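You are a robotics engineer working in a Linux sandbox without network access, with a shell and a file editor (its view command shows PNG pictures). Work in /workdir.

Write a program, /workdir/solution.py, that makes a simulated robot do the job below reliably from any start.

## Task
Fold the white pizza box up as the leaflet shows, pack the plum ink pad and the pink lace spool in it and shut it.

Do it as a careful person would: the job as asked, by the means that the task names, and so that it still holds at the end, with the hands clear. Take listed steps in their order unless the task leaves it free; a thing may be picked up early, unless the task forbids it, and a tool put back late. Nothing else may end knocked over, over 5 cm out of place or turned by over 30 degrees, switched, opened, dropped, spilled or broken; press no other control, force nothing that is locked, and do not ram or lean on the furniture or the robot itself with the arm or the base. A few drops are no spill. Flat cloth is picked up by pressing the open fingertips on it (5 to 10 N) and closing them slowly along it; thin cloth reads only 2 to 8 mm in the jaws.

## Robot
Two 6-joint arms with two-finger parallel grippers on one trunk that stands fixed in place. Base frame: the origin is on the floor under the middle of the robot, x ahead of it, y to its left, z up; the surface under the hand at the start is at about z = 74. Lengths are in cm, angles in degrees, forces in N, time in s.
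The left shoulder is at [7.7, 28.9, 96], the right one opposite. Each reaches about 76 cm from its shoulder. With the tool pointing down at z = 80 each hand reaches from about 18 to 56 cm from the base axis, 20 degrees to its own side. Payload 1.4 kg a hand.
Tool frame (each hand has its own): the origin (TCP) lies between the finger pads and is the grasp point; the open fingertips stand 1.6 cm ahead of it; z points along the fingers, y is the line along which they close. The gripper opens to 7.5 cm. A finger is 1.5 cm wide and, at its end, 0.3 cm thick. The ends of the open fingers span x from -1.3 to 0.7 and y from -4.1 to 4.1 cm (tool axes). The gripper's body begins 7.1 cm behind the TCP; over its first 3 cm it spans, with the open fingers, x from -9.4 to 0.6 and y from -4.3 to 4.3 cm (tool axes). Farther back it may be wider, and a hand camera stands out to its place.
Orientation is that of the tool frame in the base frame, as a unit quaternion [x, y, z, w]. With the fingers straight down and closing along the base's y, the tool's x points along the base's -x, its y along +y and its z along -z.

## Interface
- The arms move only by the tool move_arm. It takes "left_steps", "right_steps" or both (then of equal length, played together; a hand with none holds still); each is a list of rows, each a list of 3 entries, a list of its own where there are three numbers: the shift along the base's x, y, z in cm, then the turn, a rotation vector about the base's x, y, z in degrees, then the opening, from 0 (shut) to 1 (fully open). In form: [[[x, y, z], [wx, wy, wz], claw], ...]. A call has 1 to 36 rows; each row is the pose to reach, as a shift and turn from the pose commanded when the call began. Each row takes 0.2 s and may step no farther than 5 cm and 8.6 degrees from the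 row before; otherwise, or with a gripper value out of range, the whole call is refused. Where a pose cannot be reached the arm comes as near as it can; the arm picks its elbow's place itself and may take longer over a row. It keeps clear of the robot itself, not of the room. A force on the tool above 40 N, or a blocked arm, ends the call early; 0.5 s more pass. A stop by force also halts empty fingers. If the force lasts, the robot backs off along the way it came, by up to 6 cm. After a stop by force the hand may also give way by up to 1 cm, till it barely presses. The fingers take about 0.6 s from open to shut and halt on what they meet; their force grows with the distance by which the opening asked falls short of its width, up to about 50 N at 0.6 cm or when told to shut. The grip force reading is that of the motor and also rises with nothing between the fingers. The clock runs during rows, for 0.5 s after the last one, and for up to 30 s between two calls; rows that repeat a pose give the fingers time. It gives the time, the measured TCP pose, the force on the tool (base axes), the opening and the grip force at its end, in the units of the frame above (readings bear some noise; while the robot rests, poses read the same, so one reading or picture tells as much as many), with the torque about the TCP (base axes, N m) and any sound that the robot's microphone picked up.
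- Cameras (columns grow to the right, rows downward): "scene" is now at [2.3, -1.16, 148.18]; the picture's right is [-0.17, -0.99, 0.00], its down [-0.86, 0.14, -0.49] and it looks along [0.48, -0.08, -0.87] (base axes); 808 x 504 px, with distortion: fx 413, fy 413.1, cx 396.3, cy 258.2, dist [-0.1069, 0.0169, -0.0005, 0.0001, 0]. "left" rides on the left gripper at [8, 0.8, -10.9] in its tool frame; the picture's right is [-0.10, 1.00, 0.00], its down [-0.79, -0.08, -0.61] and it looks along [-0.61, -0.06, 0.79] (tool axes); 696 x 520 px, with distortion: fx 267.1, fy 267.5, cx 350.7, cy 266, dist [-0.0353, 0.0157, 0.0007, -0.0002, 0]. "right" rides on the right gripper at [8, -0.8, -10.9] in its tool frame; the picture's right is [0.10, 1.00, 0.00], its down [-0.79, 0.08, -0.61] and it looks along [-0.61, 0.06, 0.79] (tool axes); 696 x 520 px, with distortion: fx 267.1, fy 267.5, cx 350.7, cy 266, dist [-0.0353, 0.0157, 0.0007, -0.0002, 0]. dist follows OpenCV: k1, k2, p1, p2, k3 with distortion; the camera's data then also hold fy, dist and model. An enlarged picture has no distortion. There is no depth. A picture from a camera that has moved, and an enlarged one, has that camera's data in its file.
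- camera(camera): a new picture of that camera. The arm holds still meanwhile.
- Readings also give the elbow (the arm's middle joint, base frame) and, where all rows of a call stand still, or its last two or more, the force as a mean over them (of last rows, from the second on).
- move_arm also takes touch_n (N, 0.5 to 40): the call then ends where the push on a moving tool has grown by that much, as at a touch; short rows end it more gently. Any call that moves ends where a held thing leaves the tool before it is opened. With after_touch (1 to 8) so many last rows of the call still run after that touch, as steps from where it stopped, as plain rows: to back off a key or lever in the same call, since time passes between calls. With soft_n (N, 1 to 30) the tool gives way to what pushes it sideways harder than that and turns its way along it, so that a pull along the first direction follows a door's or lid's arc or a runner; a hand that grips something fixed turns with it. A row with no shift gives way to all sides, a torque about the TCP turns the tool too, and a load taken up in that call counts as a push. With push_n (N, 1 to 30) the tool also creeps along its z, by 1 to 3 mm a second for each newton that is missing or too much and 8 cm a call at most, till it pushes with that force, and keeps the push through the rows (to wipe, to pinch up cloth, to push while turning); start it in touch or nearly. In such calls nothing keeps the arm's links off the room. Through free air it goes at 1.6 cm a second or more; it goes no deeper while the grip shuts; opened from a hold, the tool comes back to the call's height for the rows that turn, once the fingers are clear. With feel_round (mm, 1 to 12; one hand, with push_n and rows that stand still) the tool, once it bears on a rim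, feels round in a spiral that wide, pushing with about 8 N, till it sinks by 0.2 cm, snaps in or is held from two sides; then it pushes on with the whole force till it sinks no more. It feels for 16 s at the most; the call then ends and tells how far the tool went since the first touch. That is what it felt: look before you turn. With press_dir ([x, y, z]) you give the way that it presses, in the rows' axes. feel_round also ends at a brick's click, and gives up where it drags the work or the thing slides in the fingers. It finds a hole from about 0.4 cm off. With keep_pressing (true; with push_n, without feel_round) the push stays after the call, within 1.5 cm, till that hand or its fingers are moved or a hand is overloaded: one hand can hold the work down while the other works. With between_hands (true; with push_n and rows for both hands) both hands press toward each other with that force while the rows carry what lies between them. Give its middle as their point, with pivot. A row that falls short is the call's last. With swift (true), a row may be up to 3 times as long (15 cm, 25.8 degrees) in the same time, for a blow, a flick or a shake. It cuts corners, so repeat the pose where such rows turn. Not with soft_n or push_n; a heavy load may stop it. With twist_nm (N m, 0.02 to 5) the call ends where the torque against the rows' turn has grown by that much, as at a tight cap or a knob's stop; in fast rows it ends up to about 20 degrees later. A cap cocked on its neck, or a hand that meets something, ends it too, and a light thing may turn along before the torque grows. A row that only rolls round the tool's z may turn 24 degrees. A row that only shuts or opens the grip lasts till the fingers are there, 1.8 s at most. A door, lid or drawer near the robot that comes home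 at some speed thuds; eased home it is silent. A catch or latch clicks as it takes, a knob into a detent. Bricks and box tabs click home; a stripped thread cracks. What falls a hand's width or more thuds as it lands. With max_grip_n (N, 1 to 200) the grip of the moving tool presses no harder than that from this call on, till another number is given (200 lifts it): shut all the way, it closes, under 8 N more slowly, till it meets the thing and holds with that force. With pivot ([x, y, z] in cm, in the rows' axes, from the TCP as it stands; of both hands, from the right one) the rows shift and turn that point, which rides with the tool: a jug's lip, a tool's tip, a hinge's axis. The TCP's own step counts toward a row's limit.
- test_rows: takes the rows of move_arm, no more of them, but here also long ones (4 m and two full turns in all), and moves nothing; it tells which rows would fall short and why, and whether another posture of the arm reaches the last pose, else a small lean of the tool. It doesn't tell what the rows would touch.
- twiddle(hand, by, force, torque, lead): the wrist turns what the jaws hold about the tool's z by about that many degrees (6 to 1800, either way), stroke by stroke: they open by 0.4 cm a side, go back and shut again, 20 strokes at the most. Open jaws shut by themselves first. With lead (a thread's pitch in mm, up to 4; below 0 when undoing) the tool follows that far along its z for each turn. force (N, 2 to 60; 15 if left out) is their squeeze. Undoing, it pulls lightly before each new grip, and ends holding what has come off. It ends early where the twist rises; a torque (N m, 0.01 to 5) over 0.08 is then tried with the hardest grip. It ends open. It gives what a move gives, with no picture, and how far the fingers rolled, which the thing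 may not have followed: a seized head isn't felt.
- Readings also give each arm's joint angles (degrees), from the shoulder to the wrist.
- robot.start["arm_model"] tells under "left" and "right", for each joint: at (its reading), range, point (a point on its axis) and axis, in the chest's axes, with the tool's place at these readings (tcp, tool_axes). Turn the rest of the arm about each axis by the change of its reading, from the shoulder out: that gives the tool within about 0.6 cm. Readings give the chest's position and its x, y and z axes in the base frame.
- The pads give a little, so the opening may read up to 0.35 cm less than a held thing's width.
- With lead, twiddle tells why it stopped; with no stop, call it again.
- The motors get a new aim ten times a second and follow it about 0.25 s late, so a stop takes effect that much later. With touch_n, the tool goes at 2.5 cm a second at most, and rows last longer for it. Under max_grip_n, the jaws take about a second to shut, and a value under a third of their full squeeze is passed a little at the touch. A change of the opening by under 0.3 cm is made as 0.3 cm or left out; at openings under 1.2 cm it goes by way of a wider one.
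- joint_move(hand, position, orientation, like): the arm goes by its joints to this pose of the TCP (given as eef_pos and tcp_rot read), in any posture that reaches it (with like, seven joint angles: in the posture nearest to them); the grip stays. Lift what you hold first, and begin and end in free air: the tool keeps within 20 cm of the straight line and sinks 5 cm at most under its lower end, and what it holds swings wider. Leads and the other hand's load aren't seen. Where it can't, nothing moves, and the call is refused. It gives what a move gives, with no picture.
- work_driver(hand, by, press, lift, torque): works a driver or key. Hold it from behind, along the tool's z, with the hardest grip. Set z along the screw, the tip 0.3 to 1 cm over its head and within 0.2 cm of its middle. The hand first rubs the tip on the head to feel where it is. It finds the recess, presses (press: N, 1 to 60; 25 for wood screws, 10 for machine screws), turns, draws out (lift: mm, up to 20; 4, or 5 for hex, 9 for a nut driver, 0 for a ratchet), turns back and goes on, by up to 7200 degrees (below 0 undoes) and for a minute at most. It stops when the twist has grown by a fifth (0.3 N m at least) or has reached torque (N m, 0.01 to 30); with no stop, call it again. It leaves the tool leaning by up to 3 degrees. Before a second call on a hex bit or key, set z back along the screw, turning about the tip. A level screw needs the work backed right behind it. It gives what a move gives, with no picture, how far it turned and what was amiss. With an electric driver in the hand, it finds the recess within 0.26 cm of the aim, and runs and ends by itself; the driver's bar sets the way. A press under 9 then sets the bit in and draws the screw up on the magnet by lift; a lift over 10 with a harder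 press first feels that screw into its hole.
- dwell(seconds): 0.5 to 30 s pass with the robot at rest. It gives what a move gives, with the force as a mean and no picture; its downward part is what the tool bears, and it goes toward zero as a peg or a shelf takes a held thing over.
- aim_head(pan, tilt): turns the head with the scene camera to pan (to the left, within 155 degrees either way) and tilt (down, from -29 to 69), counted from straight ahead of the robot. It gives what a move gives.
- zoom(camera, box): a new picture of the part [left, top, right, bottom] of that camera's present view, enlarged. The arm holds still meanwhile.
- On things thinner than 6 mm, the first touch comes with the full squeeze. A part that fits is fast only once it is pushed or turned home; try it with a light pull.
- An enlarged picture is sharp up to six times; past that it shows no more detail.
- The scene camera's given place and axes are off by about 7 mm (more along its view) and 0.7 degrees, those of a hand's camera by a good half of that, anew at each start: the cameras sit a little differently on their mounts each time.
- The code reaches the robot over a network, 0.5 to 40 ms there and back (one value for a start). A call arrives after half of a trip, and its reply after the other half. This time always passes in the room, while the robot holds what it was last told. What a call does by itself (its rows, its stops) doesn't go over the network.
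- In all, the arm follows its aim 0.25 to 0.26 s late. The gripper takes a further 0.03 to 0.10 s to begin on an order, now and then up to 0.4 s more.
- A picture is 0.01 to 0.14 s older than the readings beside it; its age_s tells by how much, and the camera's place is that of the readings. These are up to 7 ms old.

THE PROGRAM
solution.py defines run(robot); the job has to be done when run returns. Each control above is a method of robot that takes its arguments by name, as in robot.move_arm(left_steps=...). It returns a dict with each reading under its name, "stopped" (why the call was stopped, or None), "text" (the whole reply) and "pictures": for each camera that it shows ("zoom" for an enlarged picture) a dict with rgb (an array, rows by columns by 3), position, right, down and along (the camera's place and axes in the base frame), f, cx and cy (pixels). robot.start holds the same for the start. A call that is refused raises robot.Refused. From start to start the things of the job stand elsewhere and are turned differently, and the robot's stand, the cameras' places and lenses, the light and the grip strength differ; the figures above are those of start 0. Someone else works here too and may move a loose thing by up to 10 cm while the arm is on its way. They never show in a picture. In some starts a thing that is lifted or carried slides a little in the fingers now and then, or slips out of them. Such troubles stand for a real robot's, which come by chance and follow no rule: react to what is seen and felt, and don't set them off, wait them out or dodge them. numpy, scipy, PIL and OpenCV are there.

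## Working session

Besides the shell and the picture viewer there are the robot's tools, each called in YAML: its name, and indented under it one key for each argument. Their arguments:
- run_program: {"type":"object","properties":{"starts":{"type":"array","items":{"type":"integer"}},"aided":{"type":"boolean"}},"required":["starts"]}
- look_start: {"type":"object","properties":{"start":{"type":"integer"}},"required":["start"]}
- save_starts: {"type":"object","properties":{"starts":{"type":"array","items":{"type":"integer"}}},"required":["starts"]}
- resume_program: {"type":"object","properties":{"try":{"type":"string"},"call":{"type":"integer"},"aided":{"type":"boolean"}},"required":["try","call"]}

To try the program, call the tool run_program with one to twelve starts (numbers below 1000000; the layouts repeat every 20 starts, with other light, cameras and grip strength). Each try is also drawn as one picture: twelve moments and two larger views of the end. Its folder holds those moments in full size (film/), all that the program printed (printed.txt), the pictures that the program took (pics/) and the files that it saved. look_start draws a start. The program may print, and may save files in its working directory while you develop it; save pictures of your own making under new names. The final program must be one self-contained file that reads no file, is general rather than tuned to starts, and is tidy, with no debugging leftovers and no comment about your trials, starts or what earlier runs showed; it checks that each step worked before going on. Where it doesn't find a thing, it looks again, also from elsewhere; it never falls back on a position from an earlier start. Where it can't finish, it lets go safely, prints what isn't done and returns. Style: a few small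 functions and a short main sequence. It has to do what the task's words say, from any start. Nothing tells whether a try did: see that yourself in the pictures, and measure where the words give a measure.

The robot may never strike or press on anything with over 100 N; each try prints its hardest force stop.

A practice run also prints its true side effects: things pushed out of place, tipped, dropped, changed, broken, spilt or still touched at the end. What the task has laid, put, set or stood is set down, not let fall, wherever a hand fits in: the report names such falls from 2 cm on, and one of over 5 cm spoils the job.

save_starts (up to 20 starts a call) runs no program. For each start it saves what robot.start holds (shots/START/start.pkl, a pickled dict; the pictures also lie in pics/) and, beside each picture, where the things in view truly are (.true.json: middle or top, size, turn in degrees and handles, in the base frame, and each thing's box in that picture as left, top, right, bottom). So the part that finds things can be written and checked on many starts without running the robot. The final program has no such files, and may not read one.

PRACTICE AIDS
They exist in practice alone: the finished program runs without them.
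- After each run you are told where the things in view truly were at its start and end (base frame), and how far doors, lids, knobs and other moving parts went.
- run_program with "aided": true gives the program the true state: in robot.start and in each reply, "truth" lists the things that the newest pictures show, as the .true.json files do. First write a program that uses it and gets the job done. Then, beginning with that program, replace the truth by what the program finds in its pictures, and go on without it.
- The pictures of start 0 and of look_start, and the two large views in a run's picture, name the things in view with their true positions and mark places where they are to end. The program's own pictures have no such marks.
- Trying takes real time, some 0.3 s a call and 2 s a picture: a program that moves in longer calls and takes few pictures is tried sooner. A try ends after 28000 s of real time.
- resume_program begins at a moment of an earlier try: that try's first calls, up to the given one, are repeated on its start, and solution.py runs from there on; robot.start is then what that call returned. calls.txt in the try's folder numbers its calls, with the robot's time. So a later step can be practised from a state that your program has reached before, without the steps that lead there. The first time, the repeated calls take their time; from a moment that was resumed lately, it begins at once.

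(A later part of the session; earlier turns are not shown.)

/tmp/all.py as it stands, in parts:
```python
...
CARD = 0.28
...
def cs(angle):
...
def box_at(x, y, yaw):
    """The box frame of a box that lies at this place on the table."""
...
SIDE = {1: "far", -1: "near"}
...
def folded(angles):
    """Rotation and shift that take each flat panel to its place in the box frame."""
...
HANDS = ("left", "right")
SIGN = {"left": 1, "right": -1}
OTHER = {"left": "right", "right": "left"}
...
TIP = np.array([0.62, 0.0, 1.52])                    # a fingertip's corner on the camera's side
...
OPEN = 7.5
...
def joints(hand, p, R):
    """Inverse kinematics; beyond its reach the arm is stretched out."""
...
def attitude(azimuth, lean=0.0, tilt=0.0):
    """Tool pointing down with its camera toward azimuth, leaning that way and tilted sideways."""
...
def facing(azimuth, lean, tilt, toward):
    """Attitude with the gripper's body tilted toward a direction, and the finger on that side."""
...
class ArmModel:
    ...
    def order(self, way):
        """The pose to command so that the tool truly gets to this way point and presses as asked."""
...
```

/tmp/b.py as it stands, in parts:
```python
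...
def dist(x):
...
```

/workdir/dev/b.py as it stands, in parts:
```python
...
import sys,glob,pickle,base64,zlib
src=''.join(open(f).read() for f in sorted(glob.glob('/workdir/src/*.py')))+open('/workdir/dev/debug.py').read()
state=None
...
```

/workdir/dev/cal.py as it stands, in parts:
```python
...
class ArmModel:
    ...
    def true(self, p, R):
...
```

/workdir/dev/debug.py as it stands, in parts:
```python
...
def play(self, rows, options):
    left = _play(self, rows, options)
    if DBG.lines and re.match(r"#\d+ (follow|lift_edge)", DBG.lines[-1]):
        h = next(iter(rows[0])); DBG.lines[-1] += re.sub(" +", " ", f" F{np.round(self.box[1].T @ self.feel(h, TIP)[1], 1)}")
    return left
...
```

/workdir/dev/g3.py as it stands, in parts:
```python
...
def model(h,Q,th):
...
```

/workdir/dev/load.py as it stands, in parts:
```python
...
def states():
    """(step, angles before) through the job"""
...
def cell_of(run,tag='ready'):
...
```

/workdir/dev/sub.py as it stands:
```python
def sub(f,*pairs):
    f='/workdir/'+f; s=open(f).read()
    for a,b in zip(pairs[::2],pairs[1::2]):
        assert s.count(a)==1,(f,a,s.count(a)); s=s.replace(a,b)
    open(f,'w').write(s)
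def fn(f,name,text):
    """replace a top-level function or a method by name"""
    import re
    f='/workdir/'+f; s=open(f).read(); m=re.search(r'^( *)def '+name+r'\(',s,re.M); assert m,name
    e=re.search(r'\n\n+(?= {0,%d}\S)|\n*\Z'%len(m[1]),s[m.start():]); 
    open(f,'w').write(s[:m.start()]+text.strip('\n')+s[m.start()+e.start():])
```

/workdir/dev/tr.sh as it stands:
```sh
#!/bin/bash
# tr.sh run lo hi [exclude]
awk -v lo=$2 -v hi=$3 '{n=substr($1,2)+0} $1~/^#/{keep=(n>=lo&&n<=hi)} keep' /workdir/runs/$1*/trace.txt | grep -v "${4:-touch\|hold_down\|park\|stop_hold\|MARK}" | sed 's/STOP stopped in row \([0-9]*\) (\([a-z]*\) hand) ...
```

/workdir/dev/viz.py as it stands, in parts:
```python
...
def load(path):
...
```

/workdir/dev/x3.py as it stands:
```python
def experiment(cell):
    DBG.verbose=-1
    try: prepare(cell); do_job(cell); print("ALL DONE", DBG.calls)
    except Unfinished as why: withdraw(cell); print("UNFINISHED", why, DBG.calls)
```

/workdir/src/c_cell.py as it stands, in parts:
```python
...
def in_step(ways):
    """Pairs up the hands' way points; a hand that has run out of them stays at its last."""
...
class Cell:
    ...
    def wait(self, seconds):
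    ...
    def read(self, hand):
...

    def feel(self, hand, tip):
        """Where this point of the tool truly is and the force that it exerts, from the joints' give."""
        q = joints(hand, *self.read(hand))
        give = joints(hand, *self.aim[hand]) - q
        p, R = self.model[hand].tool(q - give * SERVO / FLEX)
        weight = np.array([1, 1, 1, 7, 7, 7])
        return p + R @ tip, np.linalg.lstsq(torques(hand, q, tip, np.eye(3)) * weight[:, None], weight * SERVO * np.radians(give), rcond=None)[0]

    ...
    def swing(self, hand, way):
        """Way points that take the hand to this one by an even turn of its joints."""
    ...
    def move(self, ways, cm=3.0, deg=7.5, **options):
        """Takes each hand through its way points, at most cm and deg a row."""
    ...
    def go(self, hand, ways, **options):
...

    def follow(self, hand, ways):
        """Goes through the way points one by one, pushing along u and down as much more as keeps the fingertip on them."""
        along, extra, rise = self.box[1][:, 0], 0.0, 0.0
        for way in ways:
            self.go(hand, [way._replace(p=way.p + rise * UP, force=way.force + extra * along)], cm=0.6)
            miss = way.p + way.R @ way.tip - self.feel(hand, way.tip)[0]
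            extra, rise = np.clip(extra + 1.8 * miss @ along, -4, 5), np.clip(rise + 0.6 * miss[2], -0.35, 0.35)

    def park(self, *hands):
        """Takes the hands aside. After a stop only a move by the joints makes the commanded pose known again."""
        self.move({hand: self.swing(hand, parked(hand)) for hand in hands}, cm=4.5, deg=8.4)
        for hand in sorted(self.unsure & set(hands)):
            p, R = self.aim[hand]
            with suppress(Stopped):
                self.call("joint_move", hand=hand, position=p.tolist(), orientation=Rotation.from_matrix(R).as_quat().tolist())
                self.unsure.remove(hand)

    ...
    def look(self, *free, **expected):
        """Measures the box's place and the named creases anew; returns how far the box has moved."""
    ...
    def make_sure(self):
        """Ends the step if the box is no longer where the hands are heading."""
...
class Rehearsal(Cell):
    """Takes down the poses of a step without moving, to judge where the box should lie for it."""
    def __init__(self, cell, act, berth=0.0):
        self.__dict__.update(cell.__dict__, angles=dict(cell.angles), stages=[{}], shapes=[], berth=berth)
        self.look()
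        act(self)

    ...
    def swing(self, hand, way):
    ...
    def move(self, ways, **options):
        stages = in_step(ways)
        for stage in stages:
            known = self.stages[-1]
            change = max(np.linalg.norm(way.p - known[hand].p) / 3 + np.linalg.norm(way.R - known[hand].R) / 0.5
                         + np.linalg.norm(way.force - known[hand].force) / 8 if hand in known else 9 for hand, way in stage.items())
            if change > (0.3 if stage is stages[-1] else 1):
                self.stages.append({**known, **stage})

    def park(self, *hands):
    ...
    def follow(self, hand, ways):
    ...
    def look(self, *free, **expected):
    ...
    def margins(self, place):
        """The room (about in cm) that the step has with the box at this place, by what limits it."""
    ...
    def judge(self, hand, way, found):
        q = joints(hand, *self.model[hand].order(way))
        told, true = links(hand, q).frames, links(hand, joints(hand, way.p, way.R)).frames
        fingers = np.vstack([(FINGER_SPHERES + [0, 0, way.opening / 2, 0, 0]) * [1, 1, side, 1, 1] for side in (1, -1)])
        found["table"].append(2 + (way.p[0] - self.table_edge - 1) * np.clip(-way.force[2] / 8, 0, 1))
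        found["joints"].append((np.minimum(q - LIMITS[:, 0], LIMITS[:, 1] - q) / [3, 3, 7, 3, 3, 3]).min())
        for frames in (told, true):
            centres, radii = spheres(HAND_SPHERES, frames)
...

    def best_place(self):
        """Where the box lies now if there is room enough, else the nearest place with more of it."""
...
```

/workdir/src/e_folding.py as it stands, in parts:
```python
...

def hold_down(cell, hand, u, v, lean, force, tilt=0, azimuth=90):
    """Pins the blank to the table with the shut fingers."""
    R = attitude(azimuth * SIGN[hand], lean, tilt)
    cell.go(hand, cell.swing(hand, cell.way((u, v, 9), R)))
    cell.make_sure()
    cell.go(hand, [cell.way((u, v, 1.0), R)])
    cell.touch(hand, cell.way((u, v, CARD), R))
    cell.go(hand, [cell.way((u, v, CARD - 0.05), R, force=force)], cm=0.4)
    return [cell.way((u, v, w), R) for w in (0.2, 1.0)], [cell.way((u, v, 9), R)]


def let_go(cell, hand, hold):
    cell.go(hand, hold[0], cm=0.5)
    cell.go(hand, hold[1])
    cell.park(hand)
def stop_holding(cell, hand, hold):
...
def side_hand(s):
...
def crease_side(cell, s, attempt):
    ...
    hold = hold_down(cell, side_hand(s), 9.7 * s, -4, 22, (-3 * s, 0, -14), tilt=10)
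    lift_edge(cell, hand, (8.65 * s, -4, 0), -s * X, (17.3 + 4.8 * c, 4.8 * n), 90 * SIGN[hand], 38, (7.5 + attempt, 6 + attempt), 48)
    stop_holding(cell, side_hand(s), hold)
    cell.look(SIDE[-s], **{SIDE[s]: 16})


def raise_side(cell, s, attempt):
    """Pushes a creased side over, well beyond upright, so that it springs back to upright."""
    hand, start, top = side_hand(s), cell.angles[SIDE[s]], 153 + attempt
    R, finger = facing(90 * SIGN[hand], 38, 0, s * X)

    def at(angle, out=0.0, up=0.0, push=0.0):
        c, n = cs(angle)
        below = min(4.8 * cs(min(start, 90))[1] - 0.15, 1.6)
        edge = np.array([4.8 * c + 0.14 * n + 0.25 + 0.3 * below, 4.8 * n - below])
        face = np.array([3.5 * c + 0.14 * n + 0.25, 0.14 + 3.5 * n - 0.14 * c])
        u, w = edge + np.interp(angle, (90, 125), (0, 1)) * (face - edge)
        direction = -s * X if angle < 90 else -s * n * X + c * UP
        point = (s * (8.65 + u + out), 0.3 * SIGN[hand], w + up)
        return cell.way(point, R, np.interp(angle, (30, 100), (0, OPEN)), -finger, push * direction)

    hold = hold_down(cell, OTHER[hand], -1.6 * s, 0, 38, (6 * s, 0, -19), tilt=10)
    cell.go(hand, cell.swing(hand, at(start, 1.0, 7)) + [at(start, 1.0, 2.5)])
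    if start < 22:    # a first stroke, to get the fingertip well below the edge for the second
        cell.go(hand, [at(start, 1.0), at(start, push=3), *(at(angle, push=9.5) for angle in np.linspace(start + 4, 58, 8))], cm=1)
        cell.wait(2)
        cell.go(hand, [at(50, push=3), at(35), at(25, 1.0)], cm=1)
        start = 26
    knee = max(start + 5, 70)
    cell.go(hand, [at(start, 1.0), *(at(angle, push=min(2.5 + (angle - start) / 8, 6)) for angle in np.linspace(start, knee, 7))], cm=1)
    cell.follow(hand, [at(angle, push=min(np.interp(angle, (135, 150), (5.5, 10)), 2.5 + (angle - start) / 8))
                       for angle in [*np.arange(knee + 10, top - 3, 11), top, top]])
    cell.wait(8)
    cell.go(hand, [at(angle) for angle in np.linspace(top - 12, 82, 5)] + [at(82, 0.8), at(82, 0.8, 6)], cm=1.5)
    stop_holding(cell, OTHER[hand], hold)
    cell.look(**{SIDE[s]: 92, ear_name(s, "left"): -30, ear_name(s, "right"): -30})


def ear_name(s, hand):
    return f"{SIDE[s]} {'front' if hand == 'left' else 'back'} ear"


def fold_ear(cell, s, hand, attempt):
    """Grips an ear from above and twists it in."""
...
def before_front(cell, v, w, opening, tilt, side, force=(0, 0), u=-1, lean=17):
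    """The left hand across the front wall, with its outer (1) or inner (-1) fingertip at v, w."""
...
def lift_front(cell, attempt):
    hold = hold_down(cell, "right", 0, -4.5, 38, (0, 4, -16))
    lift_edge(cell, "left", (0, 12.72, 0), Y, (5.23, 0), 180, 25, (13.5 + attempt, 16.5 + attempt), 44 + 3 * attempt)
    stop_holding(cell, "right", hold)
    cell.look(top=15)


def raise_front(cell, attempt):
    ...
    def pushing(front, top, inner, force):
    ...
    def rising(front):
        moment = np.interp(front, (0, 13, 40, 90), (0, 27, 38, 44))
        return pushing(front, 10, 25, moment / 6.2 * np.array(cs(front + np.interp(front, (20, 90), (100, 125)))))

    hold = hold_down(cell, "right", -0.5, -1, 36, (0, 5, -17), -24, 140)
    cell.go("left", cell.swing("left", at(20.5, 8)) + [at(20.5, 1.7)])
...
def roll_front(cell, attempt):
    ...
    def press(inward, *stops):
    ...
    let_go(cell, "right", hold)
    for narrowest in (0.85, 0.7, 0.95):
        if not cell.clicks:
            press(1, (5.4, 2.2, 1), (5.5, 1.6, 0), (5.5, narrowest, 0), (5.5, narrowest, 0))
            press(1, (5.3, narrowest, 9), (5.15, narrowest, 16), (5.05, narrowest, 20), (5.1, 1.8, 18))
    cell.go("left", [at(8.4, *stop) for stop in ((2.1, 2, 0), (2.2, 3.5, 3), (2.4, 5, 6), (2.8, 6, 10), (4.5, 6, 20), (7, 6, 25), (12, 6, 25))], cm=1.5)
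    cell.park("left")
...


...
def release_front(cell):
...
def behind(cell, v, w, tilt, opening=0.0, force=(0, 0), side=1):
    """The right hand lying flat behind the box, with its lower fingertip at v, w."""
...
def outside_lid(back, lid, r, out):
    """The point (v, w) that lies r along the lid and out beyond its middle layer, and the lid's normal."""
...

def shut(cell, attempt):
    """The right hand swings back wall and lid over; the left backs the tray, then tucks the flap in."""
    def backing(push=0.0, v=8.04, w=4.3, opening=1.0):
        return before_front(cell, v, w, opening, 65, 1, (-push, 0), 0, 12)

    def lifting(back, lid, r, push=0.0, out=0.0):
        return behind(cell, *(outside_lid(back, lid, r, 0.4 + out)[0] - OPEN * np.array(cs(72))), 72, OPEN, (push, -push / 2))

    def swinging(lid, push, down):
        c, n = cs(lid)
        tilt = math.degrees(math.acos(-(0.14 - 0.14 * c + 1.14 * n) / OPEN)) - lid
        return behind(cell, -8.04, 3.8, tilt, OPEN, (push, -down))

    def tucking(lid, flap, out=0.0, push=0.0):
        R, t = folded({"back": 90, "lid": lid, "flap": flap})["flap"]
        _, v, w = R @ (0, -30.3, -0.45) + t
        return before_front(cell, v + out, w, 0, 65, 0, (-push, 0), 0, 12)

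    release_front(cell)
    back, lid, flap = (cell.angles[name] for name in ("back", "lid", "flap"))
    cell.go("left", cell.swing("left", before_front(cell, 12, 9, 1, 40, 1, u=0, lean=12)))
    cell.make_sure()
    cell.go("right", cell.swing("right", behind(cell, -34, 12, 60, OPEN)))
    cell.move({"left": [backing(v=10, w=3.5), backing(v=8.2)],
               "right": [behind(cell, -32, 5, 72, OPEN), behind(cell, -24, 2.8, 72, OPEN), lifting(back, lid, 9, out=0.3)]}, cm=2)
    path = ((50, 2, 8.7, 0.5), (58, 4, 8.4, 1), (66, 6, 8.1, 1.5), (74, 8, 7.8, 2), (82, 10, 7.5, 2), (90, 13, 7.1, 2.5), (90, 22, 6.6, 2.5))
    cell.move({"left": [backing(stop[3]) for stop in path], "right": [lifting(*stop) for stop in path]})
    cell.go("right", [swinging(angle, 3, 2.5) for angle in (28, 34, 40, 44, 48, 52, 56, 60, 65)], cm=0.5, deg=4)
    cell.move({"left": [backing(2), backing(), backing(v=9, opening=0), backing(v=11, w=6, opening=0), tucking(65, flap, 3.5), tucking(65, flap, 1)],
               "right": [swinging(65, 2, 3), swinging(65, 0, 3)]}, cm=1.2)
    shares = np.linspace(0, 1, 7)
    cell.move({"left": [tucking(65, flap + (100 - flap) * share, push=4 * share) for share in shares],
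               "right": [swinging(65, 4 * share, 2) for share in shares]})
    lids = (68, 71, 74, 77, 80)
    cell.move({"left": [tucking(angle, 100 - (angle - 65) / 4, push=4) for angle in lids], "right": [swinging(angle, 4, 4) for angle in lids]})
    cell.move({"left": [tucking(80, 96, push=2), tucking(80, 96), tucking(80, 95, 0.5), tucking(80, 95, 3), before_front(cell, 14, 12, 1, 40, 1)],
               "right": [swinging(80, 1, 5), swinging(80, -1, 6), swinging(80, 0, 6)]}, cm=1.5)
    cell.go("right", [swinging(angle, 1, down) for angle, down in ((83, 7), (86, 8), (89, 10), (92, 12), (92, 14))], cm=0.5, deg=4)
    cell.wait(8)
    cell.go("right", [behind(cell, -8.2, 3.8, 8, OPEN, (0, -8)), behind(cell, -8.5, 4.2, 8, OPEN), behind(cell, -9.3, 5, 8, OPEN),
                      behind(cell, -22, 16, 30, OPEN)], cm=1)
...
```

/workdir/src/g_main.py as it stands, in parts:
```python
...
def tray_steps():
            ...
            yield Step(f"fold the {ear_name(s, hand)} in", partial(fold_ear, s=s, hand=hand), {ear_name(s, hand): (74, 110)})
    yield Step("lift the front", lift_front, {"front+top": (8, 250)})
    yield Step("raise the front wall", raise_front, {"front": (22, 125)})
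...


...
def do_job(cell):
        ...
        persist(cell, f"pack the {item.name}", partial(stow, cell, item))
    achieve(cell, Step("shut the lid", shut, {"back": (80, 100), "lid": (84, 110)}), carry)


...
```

```bash
cd /workdir && dev/tr.sh 083_start24 140 290 "touch\|hold_down\|park\|stop_hold\|MARK\|let_go\|drag" | cut -c1-140 | tail -62; grep "==\|Stopped" runs/083_start23/trace.txt | tail -8
```

```text
#170 look [38 0.4 19.8] [0.2 -0.4 0.8] fit 1.00 near=19 far=13
== crease the far side #130-170 at [38 0 20.] far=13
#172 look [38 0.4 19.8] [0.2 -0.4 0.8] fit 1.00
#177 raise_side L[14.92 0.79 4.39]|5 w0.8 [37.9 0.9 19 0 ]
#178 raise_side L[12.69 0.92 4.63]|10 w2.9 [37.9 0.9 19 0 ] far=59
#180 raise_side L[14.63 0.69 2.82]|6 w0.0 [37.9 0.9 19 0 ] far=29
#181 raise_side L[12.44 0.88 4.21]|8 w4.2 [37.9 0.9 19 0 ] far=78
#182 follow<raise_side L[11.75 0.91 4.33]|7 w5.3 [37.9 0.9 19 0 ] far=94 F[-3.3 1 2 ]
#183 follow<raise_side L[11.94 0.9 4.54]|2 w6.5 [37.9 0.9 19 0 ] far=99 F[-2.5 1.4 3 ]
#184 follow<raise_side L[12.19 0.92 4.69]|8 w7.5 [37.9 0.9 19 0 ] far=101 F[-2.6 1.5 3.2]
#185 follow<raise_side L[11.87 0.91 4.73]|9 w7.5 [37.9 0.9 19 0 ] far=104 F[-3.9 2.2 3.4]
#186 follow<raise_side L[11.43 0.94 4.63]|6 w7.5 [37.9 0.9 19 0 ] far=111 F[-5.1 2.4 3.1]
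#187 follow<raise_side L[10.59 0.98 4.2 ]|9 w7.5 [37.9 0.9 19 0 ] far=129 F[-5.7 2.6 2.2]
#188 follow<raise_side L[9.89 1.12 3.77]|11 w7.4 [37.9 0.9 19 0 ] far=138 ffe=-6 fbe=-6 F[-6.5 0.3 -5.7]
#189 follow<raise_side L[9.6 1.13 3.45]|16 w7.4 [37.9 0.9 19 0 ] far=143 ffe=-16 fbe=-16 F[ -6.6 -1.2 -10.7]
#190 follow<raise_side L[9.5 1.15 3.27]|15 w7.4 [37.9 0.9 19 0 ] far=146 ffe=-24 fbe=-24 F[ -7.6 -1.5 -11.2]
#192 raise_side L[13.82 0.84 10.44]|2 w5.7 [37.9 0.9 19 0 ] far=87 ffe=-14 fbe=-14
#197 look [38.1 0.5 20 ] [0.2 -0.4 1 ] fit 1.00 far=87 ffe=-14/-14 fbe=-14
#199 look [38.1 0.5 19.8] [0.2 -0.4 0.8] fit 1.00
#206 raise_side L[13.92 0.83 7.43]|3 w6.0 [37.9 1 19 0 ]
#207 raise_side L[11.8 0.98 4.46]|7 w6.6 [37.9 1 19 0 ] far=102
#208 follow<raise_side L[11.14 0.93 4.48]|1 w7.5 [37.9 1 19 0 ] far=120 F[-2.3 0.6 0.9]
#209 follow<raise_side L[10.85 0.97 4.45]|7 w7.5 [37.9 1 19 0 ] far=125 F[-2.5 1.5 1.5]
#210 follow<raise_side L[10.66 1.03 4.46]|6 w7.5 [37.9 1 19 0 ] far=128 F[-2.1 1.5 1.2]
#211 follow<raise_side L[10.35 1.03 4.2 ]|5 w7.5 [37.9 1 19 0 ] far=134 F[-1.6 1.2 0.2]
#212 follow<raise_side L[9.89 1.06 3.76]|6 w7.4 [37.9 1 19 0 ] far=142 ffe=-18 fbe=-18 F[-2.6 0.7 -4.8]
#213 follow<raise_side L[9.69 1.12 3.48]|13 w7.4 [37.9 1 19 0 ] far=145 ffe=-25 fbe=-25 F[ -2 -1.6 -11.5]
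#214 follow<raise_side L[9.52 1.16 3.33]|14 w7.4 [37.9 1 19 0 ] far=148 ffe=-31 fbe=-31 F[ -2.6 -2.3 -13.3]
#216 raise_side L[13.82 0.68 10.53]|2 w5.7 [37.9 1 19 0 ] far=89 ffe=-19 fbe=-19
#221 look [38.2 0.6 20.1] [0.2 -0.4 1.1] fit 1.00 far=88 ffe=-20/-19 fbe=-20
== stand the far side up #170-221 at [38 1 20.] far=88
#223 look [38.2 0.6 20.1] [0.2 -0.4 1.1] fit 1.00
#230 raise_side R[-14.7 -0.77 4.34]|2 w0.0 [38 0.9 19 0 ]
#231 raise_side R[-12.77 -0.64 4.48]|13 w2.9 [38.3 1.1 19 0 ] near=56
#233 raise_side R[-14.58 -0.76 2.28]|3 w0.0 [38.3 1.1 19 0 ] near=28
#234 raise_side R[-12.78 -0.67 4.68]|6 w4.2 [38.3 1.1 19 0 ] near=67
#235 follow<raise_side R[-12.02 -0.6 4.95]|8 w5.3 [38.3 1.1 19 0 ] near=85 F[ 4.3 0.7 -1.2]
#236 follow<raise_side R[-11.73 -0.63 4.97]|7 w6.5 [38.3 1.1 19 0 ] near=96 F[ 3.2 2.6 -5.3]
#237 follow<raise_side R[-11.79 -0.65 4.75]|6 w7.5 [38.3 1.1 19 0 ] near=102 F[ 2.2 1.9 -5.9]
#238 follow<raise_side R[-11.68 -0.7 4.55]|7 w7.4 [38.3 1.1 19 0 ] near=104 F[ 2 0.8 -4.7]
#239 follow<raise_side R[-11.34 -0.74 4.51]|8 w7.4 [38.3 1.1 19 0 ] near=109 F[ 2.8 0.4 -4.6]
#240 follow<raise_side R[-10.72 -0.75 4.29]|8 w7.4 [38.3 1.1 19 0 ] near=121 F[ 3.1 0.6 -5.7]
#241 follow<raise_side R[-10.1 -0.79 3.77]|11 w7.4 [38.3 1.1 19 0 ] near=136 nfe=-2 nbe=-2 F[ 4.3 -0.3 -7.3]
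#242 follow<raise_side R[-9.98 -0.8 3.6 ]|15 w7.4 [38.3 1.1 19 0 ] near=139 nfe=-8 nbe=-8 F[ 4.9 1.9 -13.7]
#243 follow<raise_side R[-9.83 -0.79 3.46]|15 w7.4 [38.3 1.1 19 0 ] near=143 nfe=-17 nbe=-17 F[ 5.9 1.2 -12.1]
#245 raise_side R[-13.75 -0.71 10.66]|3 w5.6 [38.3 1.1 19 0 ] near=85 nfe=-9 nbe=-9
#250 look [38.5 0.7 19.9] [0.3 -0.4 0.9] fit 1.00 near=86 nfe=-9/-9 nbe=-10/-9
#252 look [38.5 0.6 19.9] [0.3 -0.5 0.9] fit 1.00
#259 raise_side R[-13.82 -0.8 7.4 ]|2 w6.0 [38.3 1 19 0 ]
#260 raise_side R[-11.64 -0.63 5.03]|3 w6.5 [38.3 1 19 0 ] near=102
#261 follow<raise_side R[-11.02 -0.71 5.08]|3 w7.5 [38.3 1 19 0 ] near=117 F[ 2.5 1.1 -2.5]
#262 follow<raise_side R[-10.5 -0.71 4.73]|5 w7.5 [38.3 1 19 0 ] near=127 F[ 1 0.7 -3 ]
#263 follow<raise_side R[-10.63 -0.76 4.45]|4 w7.5 [38.3 1 19 0 ] near=129 F[-0.3 0.8 -4.4]
#264 follow<raise_side R[-10.61 -0.9 4.04]|5 w7.5 [38.3 1 19 0 ] near=134 F[-0.1 0.8 -4.9]
#265 follow<raise_side R[-10.25 -0.96 3.69]|10 w7.5 [38.2 1 19 0 ] near=141 nfe=-15 nbe=-15 F[ 0.8 0.8 -8.1]
#266 follow<raise_side R[-10.12 -0.98 3.45]|17 w7.5 [38.2 1 19 0 ] near=146 nfe=-24 nbe=-24 F[ 0.9 3 -15.3]
#267 follow<raise_side R[-10 -1 3.4]|16 w7.4 [38.2 1 19 0 ] near=148 nfe=-30 nbe=-30 F[ 2 3.5 -16.1]
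#269 raise_side R[-13.68 -0.74 10.68]|4 w5.6 [38.2 1 19 0 ] near=88 nfe=-17 nbe=-17
#274 look [38.4 0.6 19.7] [0.2 -0.4 0.7] fit 1.00 near=88 nfe=-15/-17 nbe=-17/-17
== stand the near side up #221-274 at [38 1 20.] near=88
#276 look [38.4 0.6 19.7] [0.2 -0.4 0.7] fit 1.00
#289 look [38.8 1.2 12.4] [0.2 -0.4 0.4] fit 1.00
== measure the left arm #7-37
== measure the right arm #37-67
== move the plum ink pad out of the way #67-80
== move the pink lace spool out of the way #80-81
== crease the near side #81-140 at [36. -1. 9.] near=13
== crease the far side #140-174 at [35. -1. 12.] far=14
== stand the far side up #174-224 at [35. -0. 12.] far=91
== stand the near side up #224-340 at [37. 3. 9.] near=86
```

```bash
cd /workdir && for r in 077_start22 078_start23 078_start24 083_start23 083_start24 058_start26 058_start28; do echo $r $(grep "^touch" runs/$r/trace.txt | awk '{printf "%s%s ", substr($2,1,1), $3}'); done; dev/tr.sh 083_start24 375 397 "park\|stop_hold\|MARK\|touch"; dev/tr.sh 083_start24 81 170 "park\|stop_hold\|MARK\|touch\|let_go" | cut -c1-130 | grep -v "drag"
```

```text
077_start22
078_start23 l-0.15 r-0.07 l0.03 r-0.00 l0.04 r0.04 l0.02 r0.03 l0.01 r-0.15 l-0.03 r-0.01 l0.03 r0.07 l-0.05 r-0.03 l0.07 r0.04 l-0.06 r-0.06 r0.03 l0.01 l0.01 r0.05 l-0.06 r-0.12 r0.06 l0.06 r-0.05 l-0.01 l0.05 l0.02 l-0.04
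078_start24 l-0.06 r-0.10 l-0.10 r0.04 l0.03 r-0.05 l-0.00 r-0.02 l0.02 r-0.05 r0.01 l0.00 r0.05 l0.07 r-0.02 l-0.08 r0.00 l0.02 l-0.00 l0.02 l-0.05
083_start23 l-0.13 r-0.08 r-0.02 l0.11 r0.00 l0.01 l-0.05 r-0.02 l-0.05 r0.04 r-0.02 l0.03 r-0.01 l0.01 l-0.01 l-0.02 l0.02
083_start24 l-0.07 r-0.17 l-0.07 r0.02 r0.03 l0.07 l-0.02 r-0.02 l-0.04 r0.28 r-0.32 r-0.01 l0.04 l-0.06 l-0.02 r0.05 r-0.03 l0.03 r-0.06 r0.05 l0.04 l-0.01 r0.01 l0.01 r-0.12 r0.02 r-0.02 r0.07
058_start26
058_start28
#375 look [39.1 1.8 8.4] [0.2 -0.4 0.4] fit 1.00 near=89 nbe=90/89
== fold the near back ear in #358-375 at [39 2 8.] nbe=90/89
#376 hold_down<lift_front R[0.06 -4.86 10.63]|1 w0.0 [38.9 2.2 8 0 ]
#377 look [39.1 1.7 8.2] [0.2 -0.5 0.2] fit 1.00
#378 hold_down<lift_front R[0.02 -4.91 2.67]|3 w0.0 [38.9 2.2 8 0 ]
#383 hold_down<lift_front R[-0.15 -4.95 1.59]|18 w0.0 [38.9 2.2 8 0 ]
#384 lift_edge<lift_front L[-0.12 15.98 3.06]|3 w6.0 [38.9 2.2 8 0 ] F[ 2.2 -0.8 -7.8]
#388 lift_edge<lift_front L[-0.3 15.89 1.88]|4 w6.0 [38.9 2.2 8 0 ] F[ 1.4 -1.1 -8.1]
#389 lift_edge<lift_front L[-0.32 14.68 2 ]|15 w6.1 [38.9 2.3 8 0 ] F[ 2 -15 -8.5]
#390 lift_edge<lift_front L[0.1 12.07 6.08]|21 w6.1 [39.2 1.7 7 0 ] top=6 inner=54 F[ 1.9 -17.6 -10.6]
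#392 lift_edge<lift_front L[0.03 17.21 11.36]|3 w6.0 [39.2 1.7 7 0 ] front=1 top=4 inner=53 F[-1.1 0.2 2.7]
#397 look [39.5 1.5 7.4] [0.3 -0.4 0.4] fit 0.99 top=54/4
== lift the front #375-397 at [39 1 7.] front=0/1 top=54/4
#83 look [42.7 -6.6 0.5] [0.3 -0.4 0.5] fit 1.00
#93 look [39.1 -1.4 7.9] [0.3 -0.4 0.9] fit 1.00
#95 look [39.1 -1.4 7.9] [0.3 -0.4 0.9] fit 1.00
#107 look [38.3 -0.5 10.1] [0.2 -0.4 0.1] fit 1.00
#108 hold_down<crease_side R[-9.98 -4.08 10.6 ]|1 w0.0 [38.1 -0.1 10 0 ]
#109 look [38.3 -0.5 10.1] [0.2 -0.4 0.1] fit 1.00
#110 hold_down<crease_side R[-10 -4.03 2.67]|1 w0.0 [38.1 -0.1 10 0 ]
#114 hold_down<crease_side R[-9.91 -4.32 1.81]|23 w0.0 [38.1 -0.1 10 0 ]
#115 lift_edge<crease_side L[11.6 -3.4 2.89]|6 w6.0 [38.1 -0.1 10 0 ] F[-0.1 -1.1 -1.5]
#121 lift_edge<crease_side L[11.32 -3.48 1.76]|5 w6.0 [38.1 -0.1 10 0 ] F[-0.7 -0.1 -4.2]
#122 lift_edge<crease_side L[10.04 -3.44 1.74]|10 w6.0 [38.1 -0.1 10 0 ] F[-7.8 -0.2 -5.1]
#123 lift_edge<crease_side [38.2 0 10 2 ] near=2 nw=2 F[-1.3 1.5 2.7]
#125 lift_edge<crease_side [38.2 0 10 2 ] F[-0.3 -0.2 -0.1]
#130 look [38.4 -0.4 10.3] [0.2 -0.4 0.3] fit 1.00 far=1 near=9
== crease the near side #81-130 at [38 -0 10.] near=9
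#132 look [38.4 -0.4 10.3] [0.2 -0.4 0.3] fit 1.00
#145 look [38 0.3 20.3] [0.2 -0.4 0.3] fit 1.00
#146 hold_down<crease_side L[10.01 -3.88 10.72]|11 w0.0 [37.8 0.7 20 0 ]
#147 look [38 0.3 20.3] [0.2 -0.4 0.3] fit 1.00
#148 hold_down<crease_side L[10.02 -3.98 2.92]|3 w0.0 [37.8 0.7 20 0 ]
#155 hold_down<crease_side L[9.68 -3.87 1.6 ]|15 w0.0 [37.8 0.7 20 0 ]
#156 lift_edge<crease_side R[-11.32 -4.5 2.96]|3 w6.0 [37.8 0.7 20 0 ] F[ 0.6 2.3 -4.3]
#161 lift_edge<crease_side R[-11.31 -4.67 1.81]|12 w6.0 [37.8 0.7 20 0 ] F[ 1.1 2.2 -7.4]
#162 lift_edge<crease_side R[-10.12 -4.8 1.86]|15 w6.1 [37.8 0.8 20 0 ] near=8 F[ 8.9 2.7 -7.6]
#163 lift_edge<crease_side [40.1 1.7 19 43 ] far=42 near=41 back=14 lid=6 fw=5 F[ 3.7 -0.2 -0.6]
#165 lift_edge<crease_side [37.8 0.9 19 4 ] far=4 near=20 back=0 lid=0 fw=2 F[-0.5 -1.3 2 ]
#170 look [38 0.4 19.8] [0.2 -0.4 0.8] fit 1.00 near=19 far=13
== crease the far side #130-170 at [38 0 20.] far=13
```

```bash
cd /workdir && cat > /tmp/ed.py <<'E'
exec(open('/workdir/dev/sub.py').read())
fn('src/e_folding.py','hold_down','''def hold_down(cell, hand, u, v, lean, force, tilt=0, azimuth=90):
    """Pins the blank to the table with the shut fingers."""
    R, depth = attitude(azimuth * SIGN[hand], lean, tilt), 0.1
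    cell.go(hand, cell.swing(hand, cell.way((u, v, 9), R)))
    cell.make_sure()
    cell.go(hand, [cell.way((u, v, w), R) for w in (1.2, 0.6, CARD - depth, CARD - depth)])
    for _ in range(4):
        cell.go(hand, [cell.way((u, v, CARD - depth), R, force=force)], cm=0.4)
        lack = cell.feel(hand, TIP)[1][2] - force[2]
        if abs(lack) < 2.5:
            break
        depth += np.clip(lack / 30, -0.25, 0.25)
    return [cell.way((u, v, w), R) for w in (0.2, 1.0)], [cell.way((u, v, 9), R)]
''')
sub('src/e_folding.py','(7.5 + attempt, 6 + attempt), 48)','(9.5 + attempt, 8.5 + attempt), 48)')
fn('src/e_folding.py','raise_side','''def raise_side(cell, s, attempt):
    """Pushes a creased side over, well beyond upright, so that it springs back to upright."""
    hand, start, top = side_hand(s), cell.angles[SIDE[s]], 154 + 2 * attempt
    R, finger = facing(90 * SIGN[hand], 38, 0, s * X)

    def at(out, w, opening, push=0.0):
        return cell.way((s * (8.9 + out), 0.3 * SIGN[hand], w), R, opening, -finger, (-s * push, 0, 0))

    def under_edge(angle, out=0.0, up=0.0, push=0.0):
        c, n = cs(angle)
        below = min(4.8 * cs(start)[1] - 0.15, 1.6)
        return at(4.8 * c + 0.14 * n + 0.3 * below + out, 4.8 * n - below + up, np.interp(angle, (30, 85), (0, OPEN)), push)

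    def on_face(angle):
        c, n = cs(angle - 2)
        return at(3.9 * c, 0.14 + 3.9 * n, OPEN)

    hold = hold_down(cell, OTHER[hand], -1.6 * s, 0, 38, (6 * s, 0, -19), tilt=10)
    cell.go(hand, cell.swing(hand, under_edge(start, 1, 7)) + [under_edge(start, 1, 2.5)])
    if start < 22:    # a first stroke, to get the fingertip well below the edge for the second
        cell.go(hand, [under_edge(start, 1), under_edge(start, push=3), *(under_edge(angle, push=9.5) for angle in np.linspace(start + 4, 58, 8))], cm=1)
        cell.wait(2)
        cell.go(hand, [under_edge(50, push=3), under_edge(35), under_edge(25, 1)], cm=1)
        start = 26
    cell.go(hand, [under_edge(start, 1), *(under_edge(angle, push=min(1 + (angle - start) / 6, 5)) for angle in np.linspace(start, 90, 9))], cm=1)
    for _ in range(22):    # the arm is too soft to follow the arc blindly
        tip, force = cell.feel(hand, on_face(90).tip)
        u, _, w = (tip - cell.box[0]) @ cell.box[1]
        angle = math.degrees(math.atan2(w - 0.14, s * u - 8.9)) + 2
        if angle > top - 1.5 or np.linalg.norm(force) > 21:
            break
        cell.go(hand, [on_face(min(angle + np.interp(angle, (125, 140), (12, 5)), top))._replace(force=force)], cm=0.6)
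    cell.wait(8)
    cell.go(hand, [on_face(angle) for angle in np.linspace(top - 12, 90, 5)] + [under_edge(84, 0.8, 0.7), under_edge(84, 0.8, 6)], cm=1.5)
    stop_holding(cell, OTHER[hand], hold)
    cell.look(**{SIDE[s]: 92, ear_name(s, "left"): -30, ear_name(s, "right"): -30})
''')
sub('src/e_folding.py','''(0, 12.72, 0), Y, (5.23, 0), 180, 25, (13.5 + attempt, 16.5 + attempt), 44 + 3 * attempt)
    stop_holding(cell, "right", hold)
    cell.look(top=15)''','''(0, 13.2, 0), Y, (4.75, 0), 180, 25, (13.5 + attempt, 8 + attempt), 39 + 2 * attempt)
    stop_holding(cell, "right", hold)
    cell.look(inner=16)''',
'''        moment = np.interp(front, (0, 13, 40, 90), (0, 27, 38, 44))
        return pushing(front, 10, 25, moment / 6.2 * np.array(cs(front + np.interp(front, (20, 90), (100, 125)))))

    hold''','''        moment, slant = np.interp(front, (0, 13, 40, 90), (0, 27, 38, 44)), bent - np.interp(front, (20, 90), (15, -10))
        return pushing(front, 10, bent, moment / 6.2 * np.array(cs(front + 90 + slant)))

    bent = np.clip(cell.angles["inner"], 25, 55)
    hold''',
'''    for narrowest in (0.85, 0.7, 0.95):
        if not cell.clicks:
            press(1, (5.4, 2.2, 1), (5.5, 1.6, 0), (5.5, narrowest, 0), (5.5, narrowest, 0))
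            press(1, (5.3, narrowest, 9), (5.15, narrowest, 16), (5.05, narrowest, 20), (5.1, 1.8, 18))
''','''    for narrowest, hardest in ((0.85, 21), (0.85, 25), (0.7, 27), (0.95, 27), (0.8, 27)):
        press(1, (5.4, 2.2, 1), (5.5, 1.6, 0), (5.5, narrowest, 0), (5.5, narrowest, 0))
        press(1, (5.3, narrowest, 9), (5.15, narrowest, 16), (5.05, narrowest, hardest), (5.05, narrowest, hardest), (5.1, 1.8, hardest))
        if cell.clicks:
            press(1, (5.05, 1.8, 27), (5.05, 1.8, 27), (5.3, 1.8, 6))
            break
''')
fn('src/e_folding.py','shut','''def shut(cell, attempt):
    """The right hand swings back wall and lid over; the left backs the tray, then tucks the flap in."""
    def backing(push=0.0, v=8.04, w=4.3, opening=1.0):
        return before_front(cell, v, w, opening, 65, 1, (-push, 0), 0, 12)

    def swinging(lid, push, down, back=90, out=0.0):
        """The upper fingertip on the lid and, where it can reach it, the lower one on the back wall."""
        (cb, nb), (c, n) = cs(back), cs(lid)
        tilt = math.degrees(math.acos(-(0.14 - 0.14 * c + 1.14 * n) / OPEN)) - lid + 90 - back
        lower = np.array([-7.9 - 3.66 * cb - 0.14 * nb, 0.14 + 3.66 * nb - 0.14 * cb])
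        hinge, normal = outside_lid(back, lid, 0, 0.3)
        behind_wall = (lower + OPEN * np.array(cs(72)) - hinge) @ normal / normal[0] if tilt > 72 else 0
        return behind(cell, lower[0] - behind_wall - out, lower[1], min(tilt, 72), OPEN, (push, -down))

    def tucking(lid, flap, out=0.0, push=0.0):
        R, t = folded({"back": 90, "lid": lid, "flap": flap})["flap"]
        _, v, w = R @ (0, -29.8, -0.2) + t
        return backing(push, v + out, w, 0)

    release_front(cell)
    back, lid, flap = min(cell.angles["back"], 80), np.clip(cell.angles["lid"], 2, 55), min(cell.angles["flap"], 65)
    cell.go("left", cell.swing("left", before_front(cell, 12, 9, 1, 40, 1, u=0, lean=12)))
    cell.make_sure()
    cell.go("right", cell.swing("right", behind(cell, -34, 12, 60, OPEN)))
    cell.move({"left": [backing(v=10, w=3.5), backing(v=8.2)],
               "right": [behind(cell, -32, 5, 72, OPEN), behind(cell, -25, 2.8, 72, OPEN), swinging(lid, 0, 0, back, 1)]}, cm=2)
    shares = np.linspace(0, 1, 7)
    cell.move({"left": [backing(2.5 * share) for share in shares],
               "right": [swinging(max(lid, 13 * share), 2.5 * share, 1.2 * share, back + share * (90 - back)) for share in shares]})
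    cell.go("right", [swinging(angle, 3, 2.5) for angle in np.arange(65, max(lid, 16), -5)[::-1]], cm=0.5, deg=4)
    cell.move({"left": [backing(2), backing(), backing(v=9, opening=0), backing(v=11, w=6, opening=0), tucking(65, flap, 3.5), tucking(65, flap, 1)],
               "right": [swinging(65, 2, 3), swinging(65, 0, 3)]}, cm=1.2)
    cell.move({"left": [tucking(65, flap + (107 - flap) * share, push=5 * share) for share in shares],
               "right": [swinging(65, 5 * share, 2) for share in shares]})
    lids = (68, 71, 74, 76, 78, 79, 79)
    cell.move({"left": [tucking(angle, 107, push=5) for angle in lids], "right": [swinging(angle + (angle - 65) / 7, 5, 5) for angle in lids]})
    cell.move({"left": [backing(2, 6.9, 5.6, 0), backing(0, 7.6, 5.8, 0), backing(0, 10, 6.5, 0), before_front(cell, 14, 12, 1, 40, 1)],
               "right": [swinging(81, 1, 5), swinging(81, -1, 6), swinging(81, 0, 6)]}, cm=1.5)
    cell.go("right", [swinging(angle, 1, down) for angle, down in ((83, 7), (86, 8), (89, 10), (92, 12), (92, 14))], cm=0.5, deg=4)
    cell.wait(8)
    cell.go("right", [behind(cell, -8.2, 3.8, 8, OPEN, (0, -8)), behind(cell, -8.5, 4.2, 8, OPEN), behind(cell, -9.3, 5, 8, OPEN),
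                      behind(cell, -22, 16, 30, OPEN)], cm=1)
    cell.park(*HANDS)
    cell.wait(5)
    cell.angles["flap"] = 88
    cell.look(back=88, lid=92)
''')
s=open('src/c_cell.py').read()
a=s.index('    def follow(self, hand, ways):\n        """Goes'); b=s.index('    def park(self, *hands):\n        """Takes')
s=s[:a]+s[b:]
s=s.replace('''    def follow(self, hand, ways):
        self.go(hand, ways)
''','''    def feel(self, hand, tip):
        way = self.latest[hand]
        return way.p + way.R @ tip, way.force
''').replace('''        stages = in_step(ways)
        for stage in stages:
''','''        stages = in_step(ways)
        self.latest = stages[-1]
        for stage in stages:
''').replace('stages=[{}], shapes=[], berth=berth)','stages=[{}], latest={}, shapes=[], berth=berth)')
open('src/c_cell.py','w').write(s)
sub('src/g_main.py','{"front+top": (8, 250)}','{"front+inner": (8, 250)}','{"back": (80, 100), "lid": (84, 110)}','{"back": (78, 100), "back+lid": (173, 195)}')
sub('dev/debug.py','(follow|lift_edge)','(raise_side|lift_edge|hold_down)')
E
python3 /tmp/ed.py && python3 - <<'E'
exec(open('/workdir/dev/load.py').read())
t=time.time()
for st,ang in states():
    c=cell_of('083_start24','move the pink lace spool out of the way'); c.angles=ang
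    r=Rehearsal(c,partial(st.act,attempt=0)); p=r.best_place(); print(st.what,len(r.stages),p,{k:round(v,1) for k,v in r.margins(p).items()})
print(time.time()-t)
E
```

```text
crease the near side 25 [38.45  1.86  7.62] {'table': np.float64(2.0), 'things': np.float64(11.1), 'joints': np.float64(3.5), 'trunk': np.float64(6.7), 'arms': np.float64(3.0)}
crease the far side 24 [42.68 -6.65  0.72] {'table': np.float64(2.0), 'things': np.float64(2.4), 'joints': np.float64(-1.2), 'trunk': np.float64(9.5), 'arms': np.float64(-0.2)}
stand the far side up 25 [39.43 -4.5   7.81] {'table': np.float64(2.0), 'things': np.float64(5.0), 'joints': np.float64(3.6), 'trunk': np.float64(15.8), 'arms': np.float64(2.1)}
stand the near side up 25 [ 41.86  -0.78 -19.82] {'table': np.float64(2.0), 'things': np.float64(12.9), 'joints': np.float64(3.6), 'trunk': np.float64(3.7), 'arms': np.float64(1.9)}
fold the far front ear in 25 [39.94 -4.13  1.98] {'table': np.float64(2.0), 'things': np.float64(5.7), 'joints': np.float64(3.4), 'trunk': np.float64(12.3), 'arms': np.float64(2.0)}
fold the near front ear in 25 [42.68 -6.65  0.72] {'table': np.float64(2.0), 'things': np.float64(2.4), 'joints': np.float64(4.9), 'trunk': np.float64(11.0), 'arms': np.float64(4.6)}
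fold the far back ear in 25 [42.68 -6.65  0.72] {'table': np.float64(2.0), 'things': np.float64(2.4), 'joints': np.float64(6.3), 'trunk': np.float64(15.5), 'arms': np.float64(1.3)}
fold the near back ear in 25 [42.68 -6.65  0.72] {'table': np.float64(2.0), 'things': np.float64(2.4), 'joints': np.float64(6.5), 'trunk': np.float64(12.4), 'arms': np.float64(4.6)}
lift the front 20 [42.68 -6.65  0.72] {'table': np.float64(2.0), 'things': np.float64(2.4), 'joints': np.float64(8.0), 'trunk': np.float64(10.6), 'arms': 9}
raise the front wall 25 [42.68 -6.65  0.72] {'table': np.float64(2.0), 'things': np.float64(2.4), 'joints': np.float64(7.0), 'trunk': np.float64(11.9), 'arms': np.float64(1.7)}
lock the inner wall 45 [38.57 -3.18  0.67] {'table': np.float64(2.0), 'things': np.float64(7.4), 'joints': np.float64(3.7), 'trunk': np.float64(7.9), 'arms': np.float64(2.3)}
raise the back wall 21 [ 44.24  -1.88 -12.86] {'table': np.float64(2.0), 'things': np.float64(4.2), 'joints': np.float64(3.7), 'trunk': np.float64(4.8), 'arms': np.float64(7.8)}
fold the near wing in 20 [ 51.6    7.68 -13.32] {'table': np.float64(2.0), 'things': np.float64(11.2), 'joints': np.float64(2.8), 'trunk': np.float64(9.2), 'arms': 9}
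fold the far wing in 20 [ 36.25   0.59 -18.34] {'table': np.float64(2.0), 'things': np.float64(9.9), 'joints': np.float64(3.5), 'trunk': np.float64(10.0), 'arms': 9}
fold the flap in 15 [45.31 -5.24 -8.18] {'table': np.float64(2.0), 'things': np.float64(11.4), 'joints': np.float64(4.5), 'trunk': np.float64(13.0), 'arms': np.float64(1.6)}
shut 27 [41.74 -4.7  -8.3 ] {'table': np.float64(2.0), 'things': np.float64(4.0), 'joints': np.float64(4.4), 'trunk': np.float64(6.7), 'arms': np.float64(4.5)}
32.85793495178223
```

```bash
cd /workdir && python3 - <<'E'
exec(open('/workdir/dev/load.py').read())
st,ang=states()[1]
c=cell_of('083_start24','move the pink lace spool out of the way'); c.angles=ang
r=Rehearsal(c,partial(st.act,attempt=0))
for p in [(42.7,-6.6,0),(40,6,0),(40,14,-16),(38,0,20),(38,0,10),(38,0,0),(38,-6,10),(38,-6,20),(36,0,15),(40,0,25),(42,0,20),(42,-6,20),(38,6,20),(42,6,25)]:
    print(p,{k:round(float(v),1) for k,v in r.margins(np.array(p,float)).items()})
for stg in r.stages:
    if 'right' in stg:
        w=stg['right']; box=box_at(38,0,20); R=box[1]@r.box[1].T
        w=w._replace(p=box[0]+R@(w.p-r.box[0]),R=R@w.R,force=R@w.force)
        print(joints('right',*c.model['right'].order(w)).round(0), w.force.round(1))
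E
```

```text
(42.7, -6.6, 0) {'table': 2.0, 'things': 2.5, 'joints': -1.2, 'trunk': 9.4, 'arms': -0.3}
(40, 6, 0) {'table': 2.0, 'things': 8.4, 'joints': -1.2, 'trunk': 6.8, 'arms': 0.9}
(40, 14, -16) {'table': 2.0, 'things': 1.8, 'joints': -1.1, 'trunk': 4.6, 'arms': -2.7}
(38, 0, 20) {'table': 2.0, 'things': 9.4, 'joints': 1.9, 'trunk': 8.2, 'arms': 2.4}
(38, 0, 10) {'table': 2.0, 'things': 9.5, 'joints': -1.2, 'trunk': 6.4, 'arms': 2.4}
(38, 0, 0) {'table': 1.9, 'things': 10.5, 'joints': -1.2, 'trunk': 4.8, 'arms': 1.6}
(38, -6, 10) {'table': 2.0, 'things': 4.2, 'joints': -1.2, 'trunk': 6.3, 'arms': 1.5}
(38, -6, 20) {'table': 2.0, 'things': 4.1, 'joints': -1.2, 'trunk': 8.1, 'arms': 2.2}
(36, 0, 15) {'table': 1.8, 'things': 10.2, 'joints': 3.0, 'trunk': 5.4, 'arms': 2.4}
(40, 0, 25) {'table': 2.0, 'things': 8.8, 'joints': 0.2, 'trunk': 10.8, 'arms': 2.4}
(42, 0, 20) {'table': 2.0, 'things': 7.8, 'joints': -1.2, 'trunk': 12.2, 'arms': 2.1}
(42, -6, 20) {'table': 2.0, 'things': 2.7, 'joints': -1.2, 'trunk': 12.1, 'arms': 1.8}
(38, 6, 20) {'table': 2.0, 'things': 8.1, 'joints': 4.7, 'trunk': 8.3, 'arms': 2.5}
(42, 6, 25) {'table': 2.0, 'things': 7.7, 'joints': 1.3, 'trunk': 12.8, 'arms': 2.5}
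[ 32.  10. 130.  27.  51. -76.] [0. 0. 0.]
[ 32.  22. 135.   9.  51. -76.] [0. 0. 0.]
[ 32.  24. 135.   7.  51. -76.] [0. 0. 0.]
[ 32.  25. 133.   0.  53. -78.] [ 6.3  2.3 -0.4]
[ 32.  25. 133.  -3.  54. -79.] [ 8.9  3.2 -0.6]
[ 31.  19. 130.   7.  54. -80.] [ 8.7  3.2 -1.1]
[ 31.  16. 126.  14.  54. -80.] [ 8.5  3.1 -1.8]
[ 30.  15. 119.  23.  54. -81.] [ 8.1  2.9 -2.9]
[ 30.  16. 110.  33.  54. -82.] [ 7.5  2.7 -4. ]
[ 29.  20.  99.  42.  54. -82.] [ 6.7  2.4 -5.1]
[ 29.  22.  95.  45.  54. -83.] [ 6.3  2.3 -5.5]
[ 29.  21.  95.  52.  50. -80.] [0. 0. 0.]
[ 30.  15. 113.  40.  51. -78.] [0. 0. 0.]
[ 32.   9. 125.  34.  51. -76.] [0. 0. 0.]
[ 31.   4. 115.  48.  51. -77.] [0. 0. 0.]
```

```bash
cd /workdir && cat > /tmp/ed.py <<'E'
exec(open('/workdir/dev/sub.py').read())
sub('src/c_cell.py','''[3, 3, 7, 3, 3, 3]).min())''','''[3, 3, 7, 3, 3, 3]).min() - math.dist(true[0][0], way.p))''')
E
python3 /tmp/ed.py && python3 - <<'E'
exec(open('/workdir/dev/load.py').read())
st,ang=states()[1]
for here in [(42.7,-6.6,0),(51,12,11),(28,0,3),(45,5,16),(36,-14,-16),(38,-.4,10)]:
    c=cell_of('083_start24','move the pink lace spool out of the way'); c.angles=ang; c.box=box_at(*here)
    r=Rehearsal(c,partial(st.act,attempt=0)); p=r.best_place(); print(st.what,len(r.stages),p,{k:round(float(v),1) for k,v in r.margins(p).items()})
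E
python3 dev/b.py x3.py
```

```text
crease the far side 24 [37.16  3.68 13.58] {'table': 1.9, 'things': 10.5, 'joints': 3.5, 'trunk': 6.3, 'arms': 2.6}
crease the far side 24 [39.26  7.3  19.29] {'table': 2.0, 'things': 6.6, 'joints': 4.0, 'trunk': 9.5, 'arms': 2.5}
crease the far side 24 [37.42  3.81 14.47] {'table': 2.0, 'things': 10.3, 'joints': 3.5, 'trunk': 6.7, 'arms': 2.6}
crease the far side 24 [38.5   5.48 16.93] {'table': 2.0, 'things': 8.5, 'joints': 3.6, 'trunk': 8.3, 'arms': 2.6}
crease the far side 24 [37.53  3.61 14.44] {'table': 2.0, 'things': 10.5, 'joints': 3.3, 'trunk': 6.8, 'arms': 2.6}
crease the far side 24 [37.65  3.72 14.72] {'table': 2.0, 'things': 10.4, 'joints': 3.3, 'trunk': 7.0, 'arms': 2.6}
```

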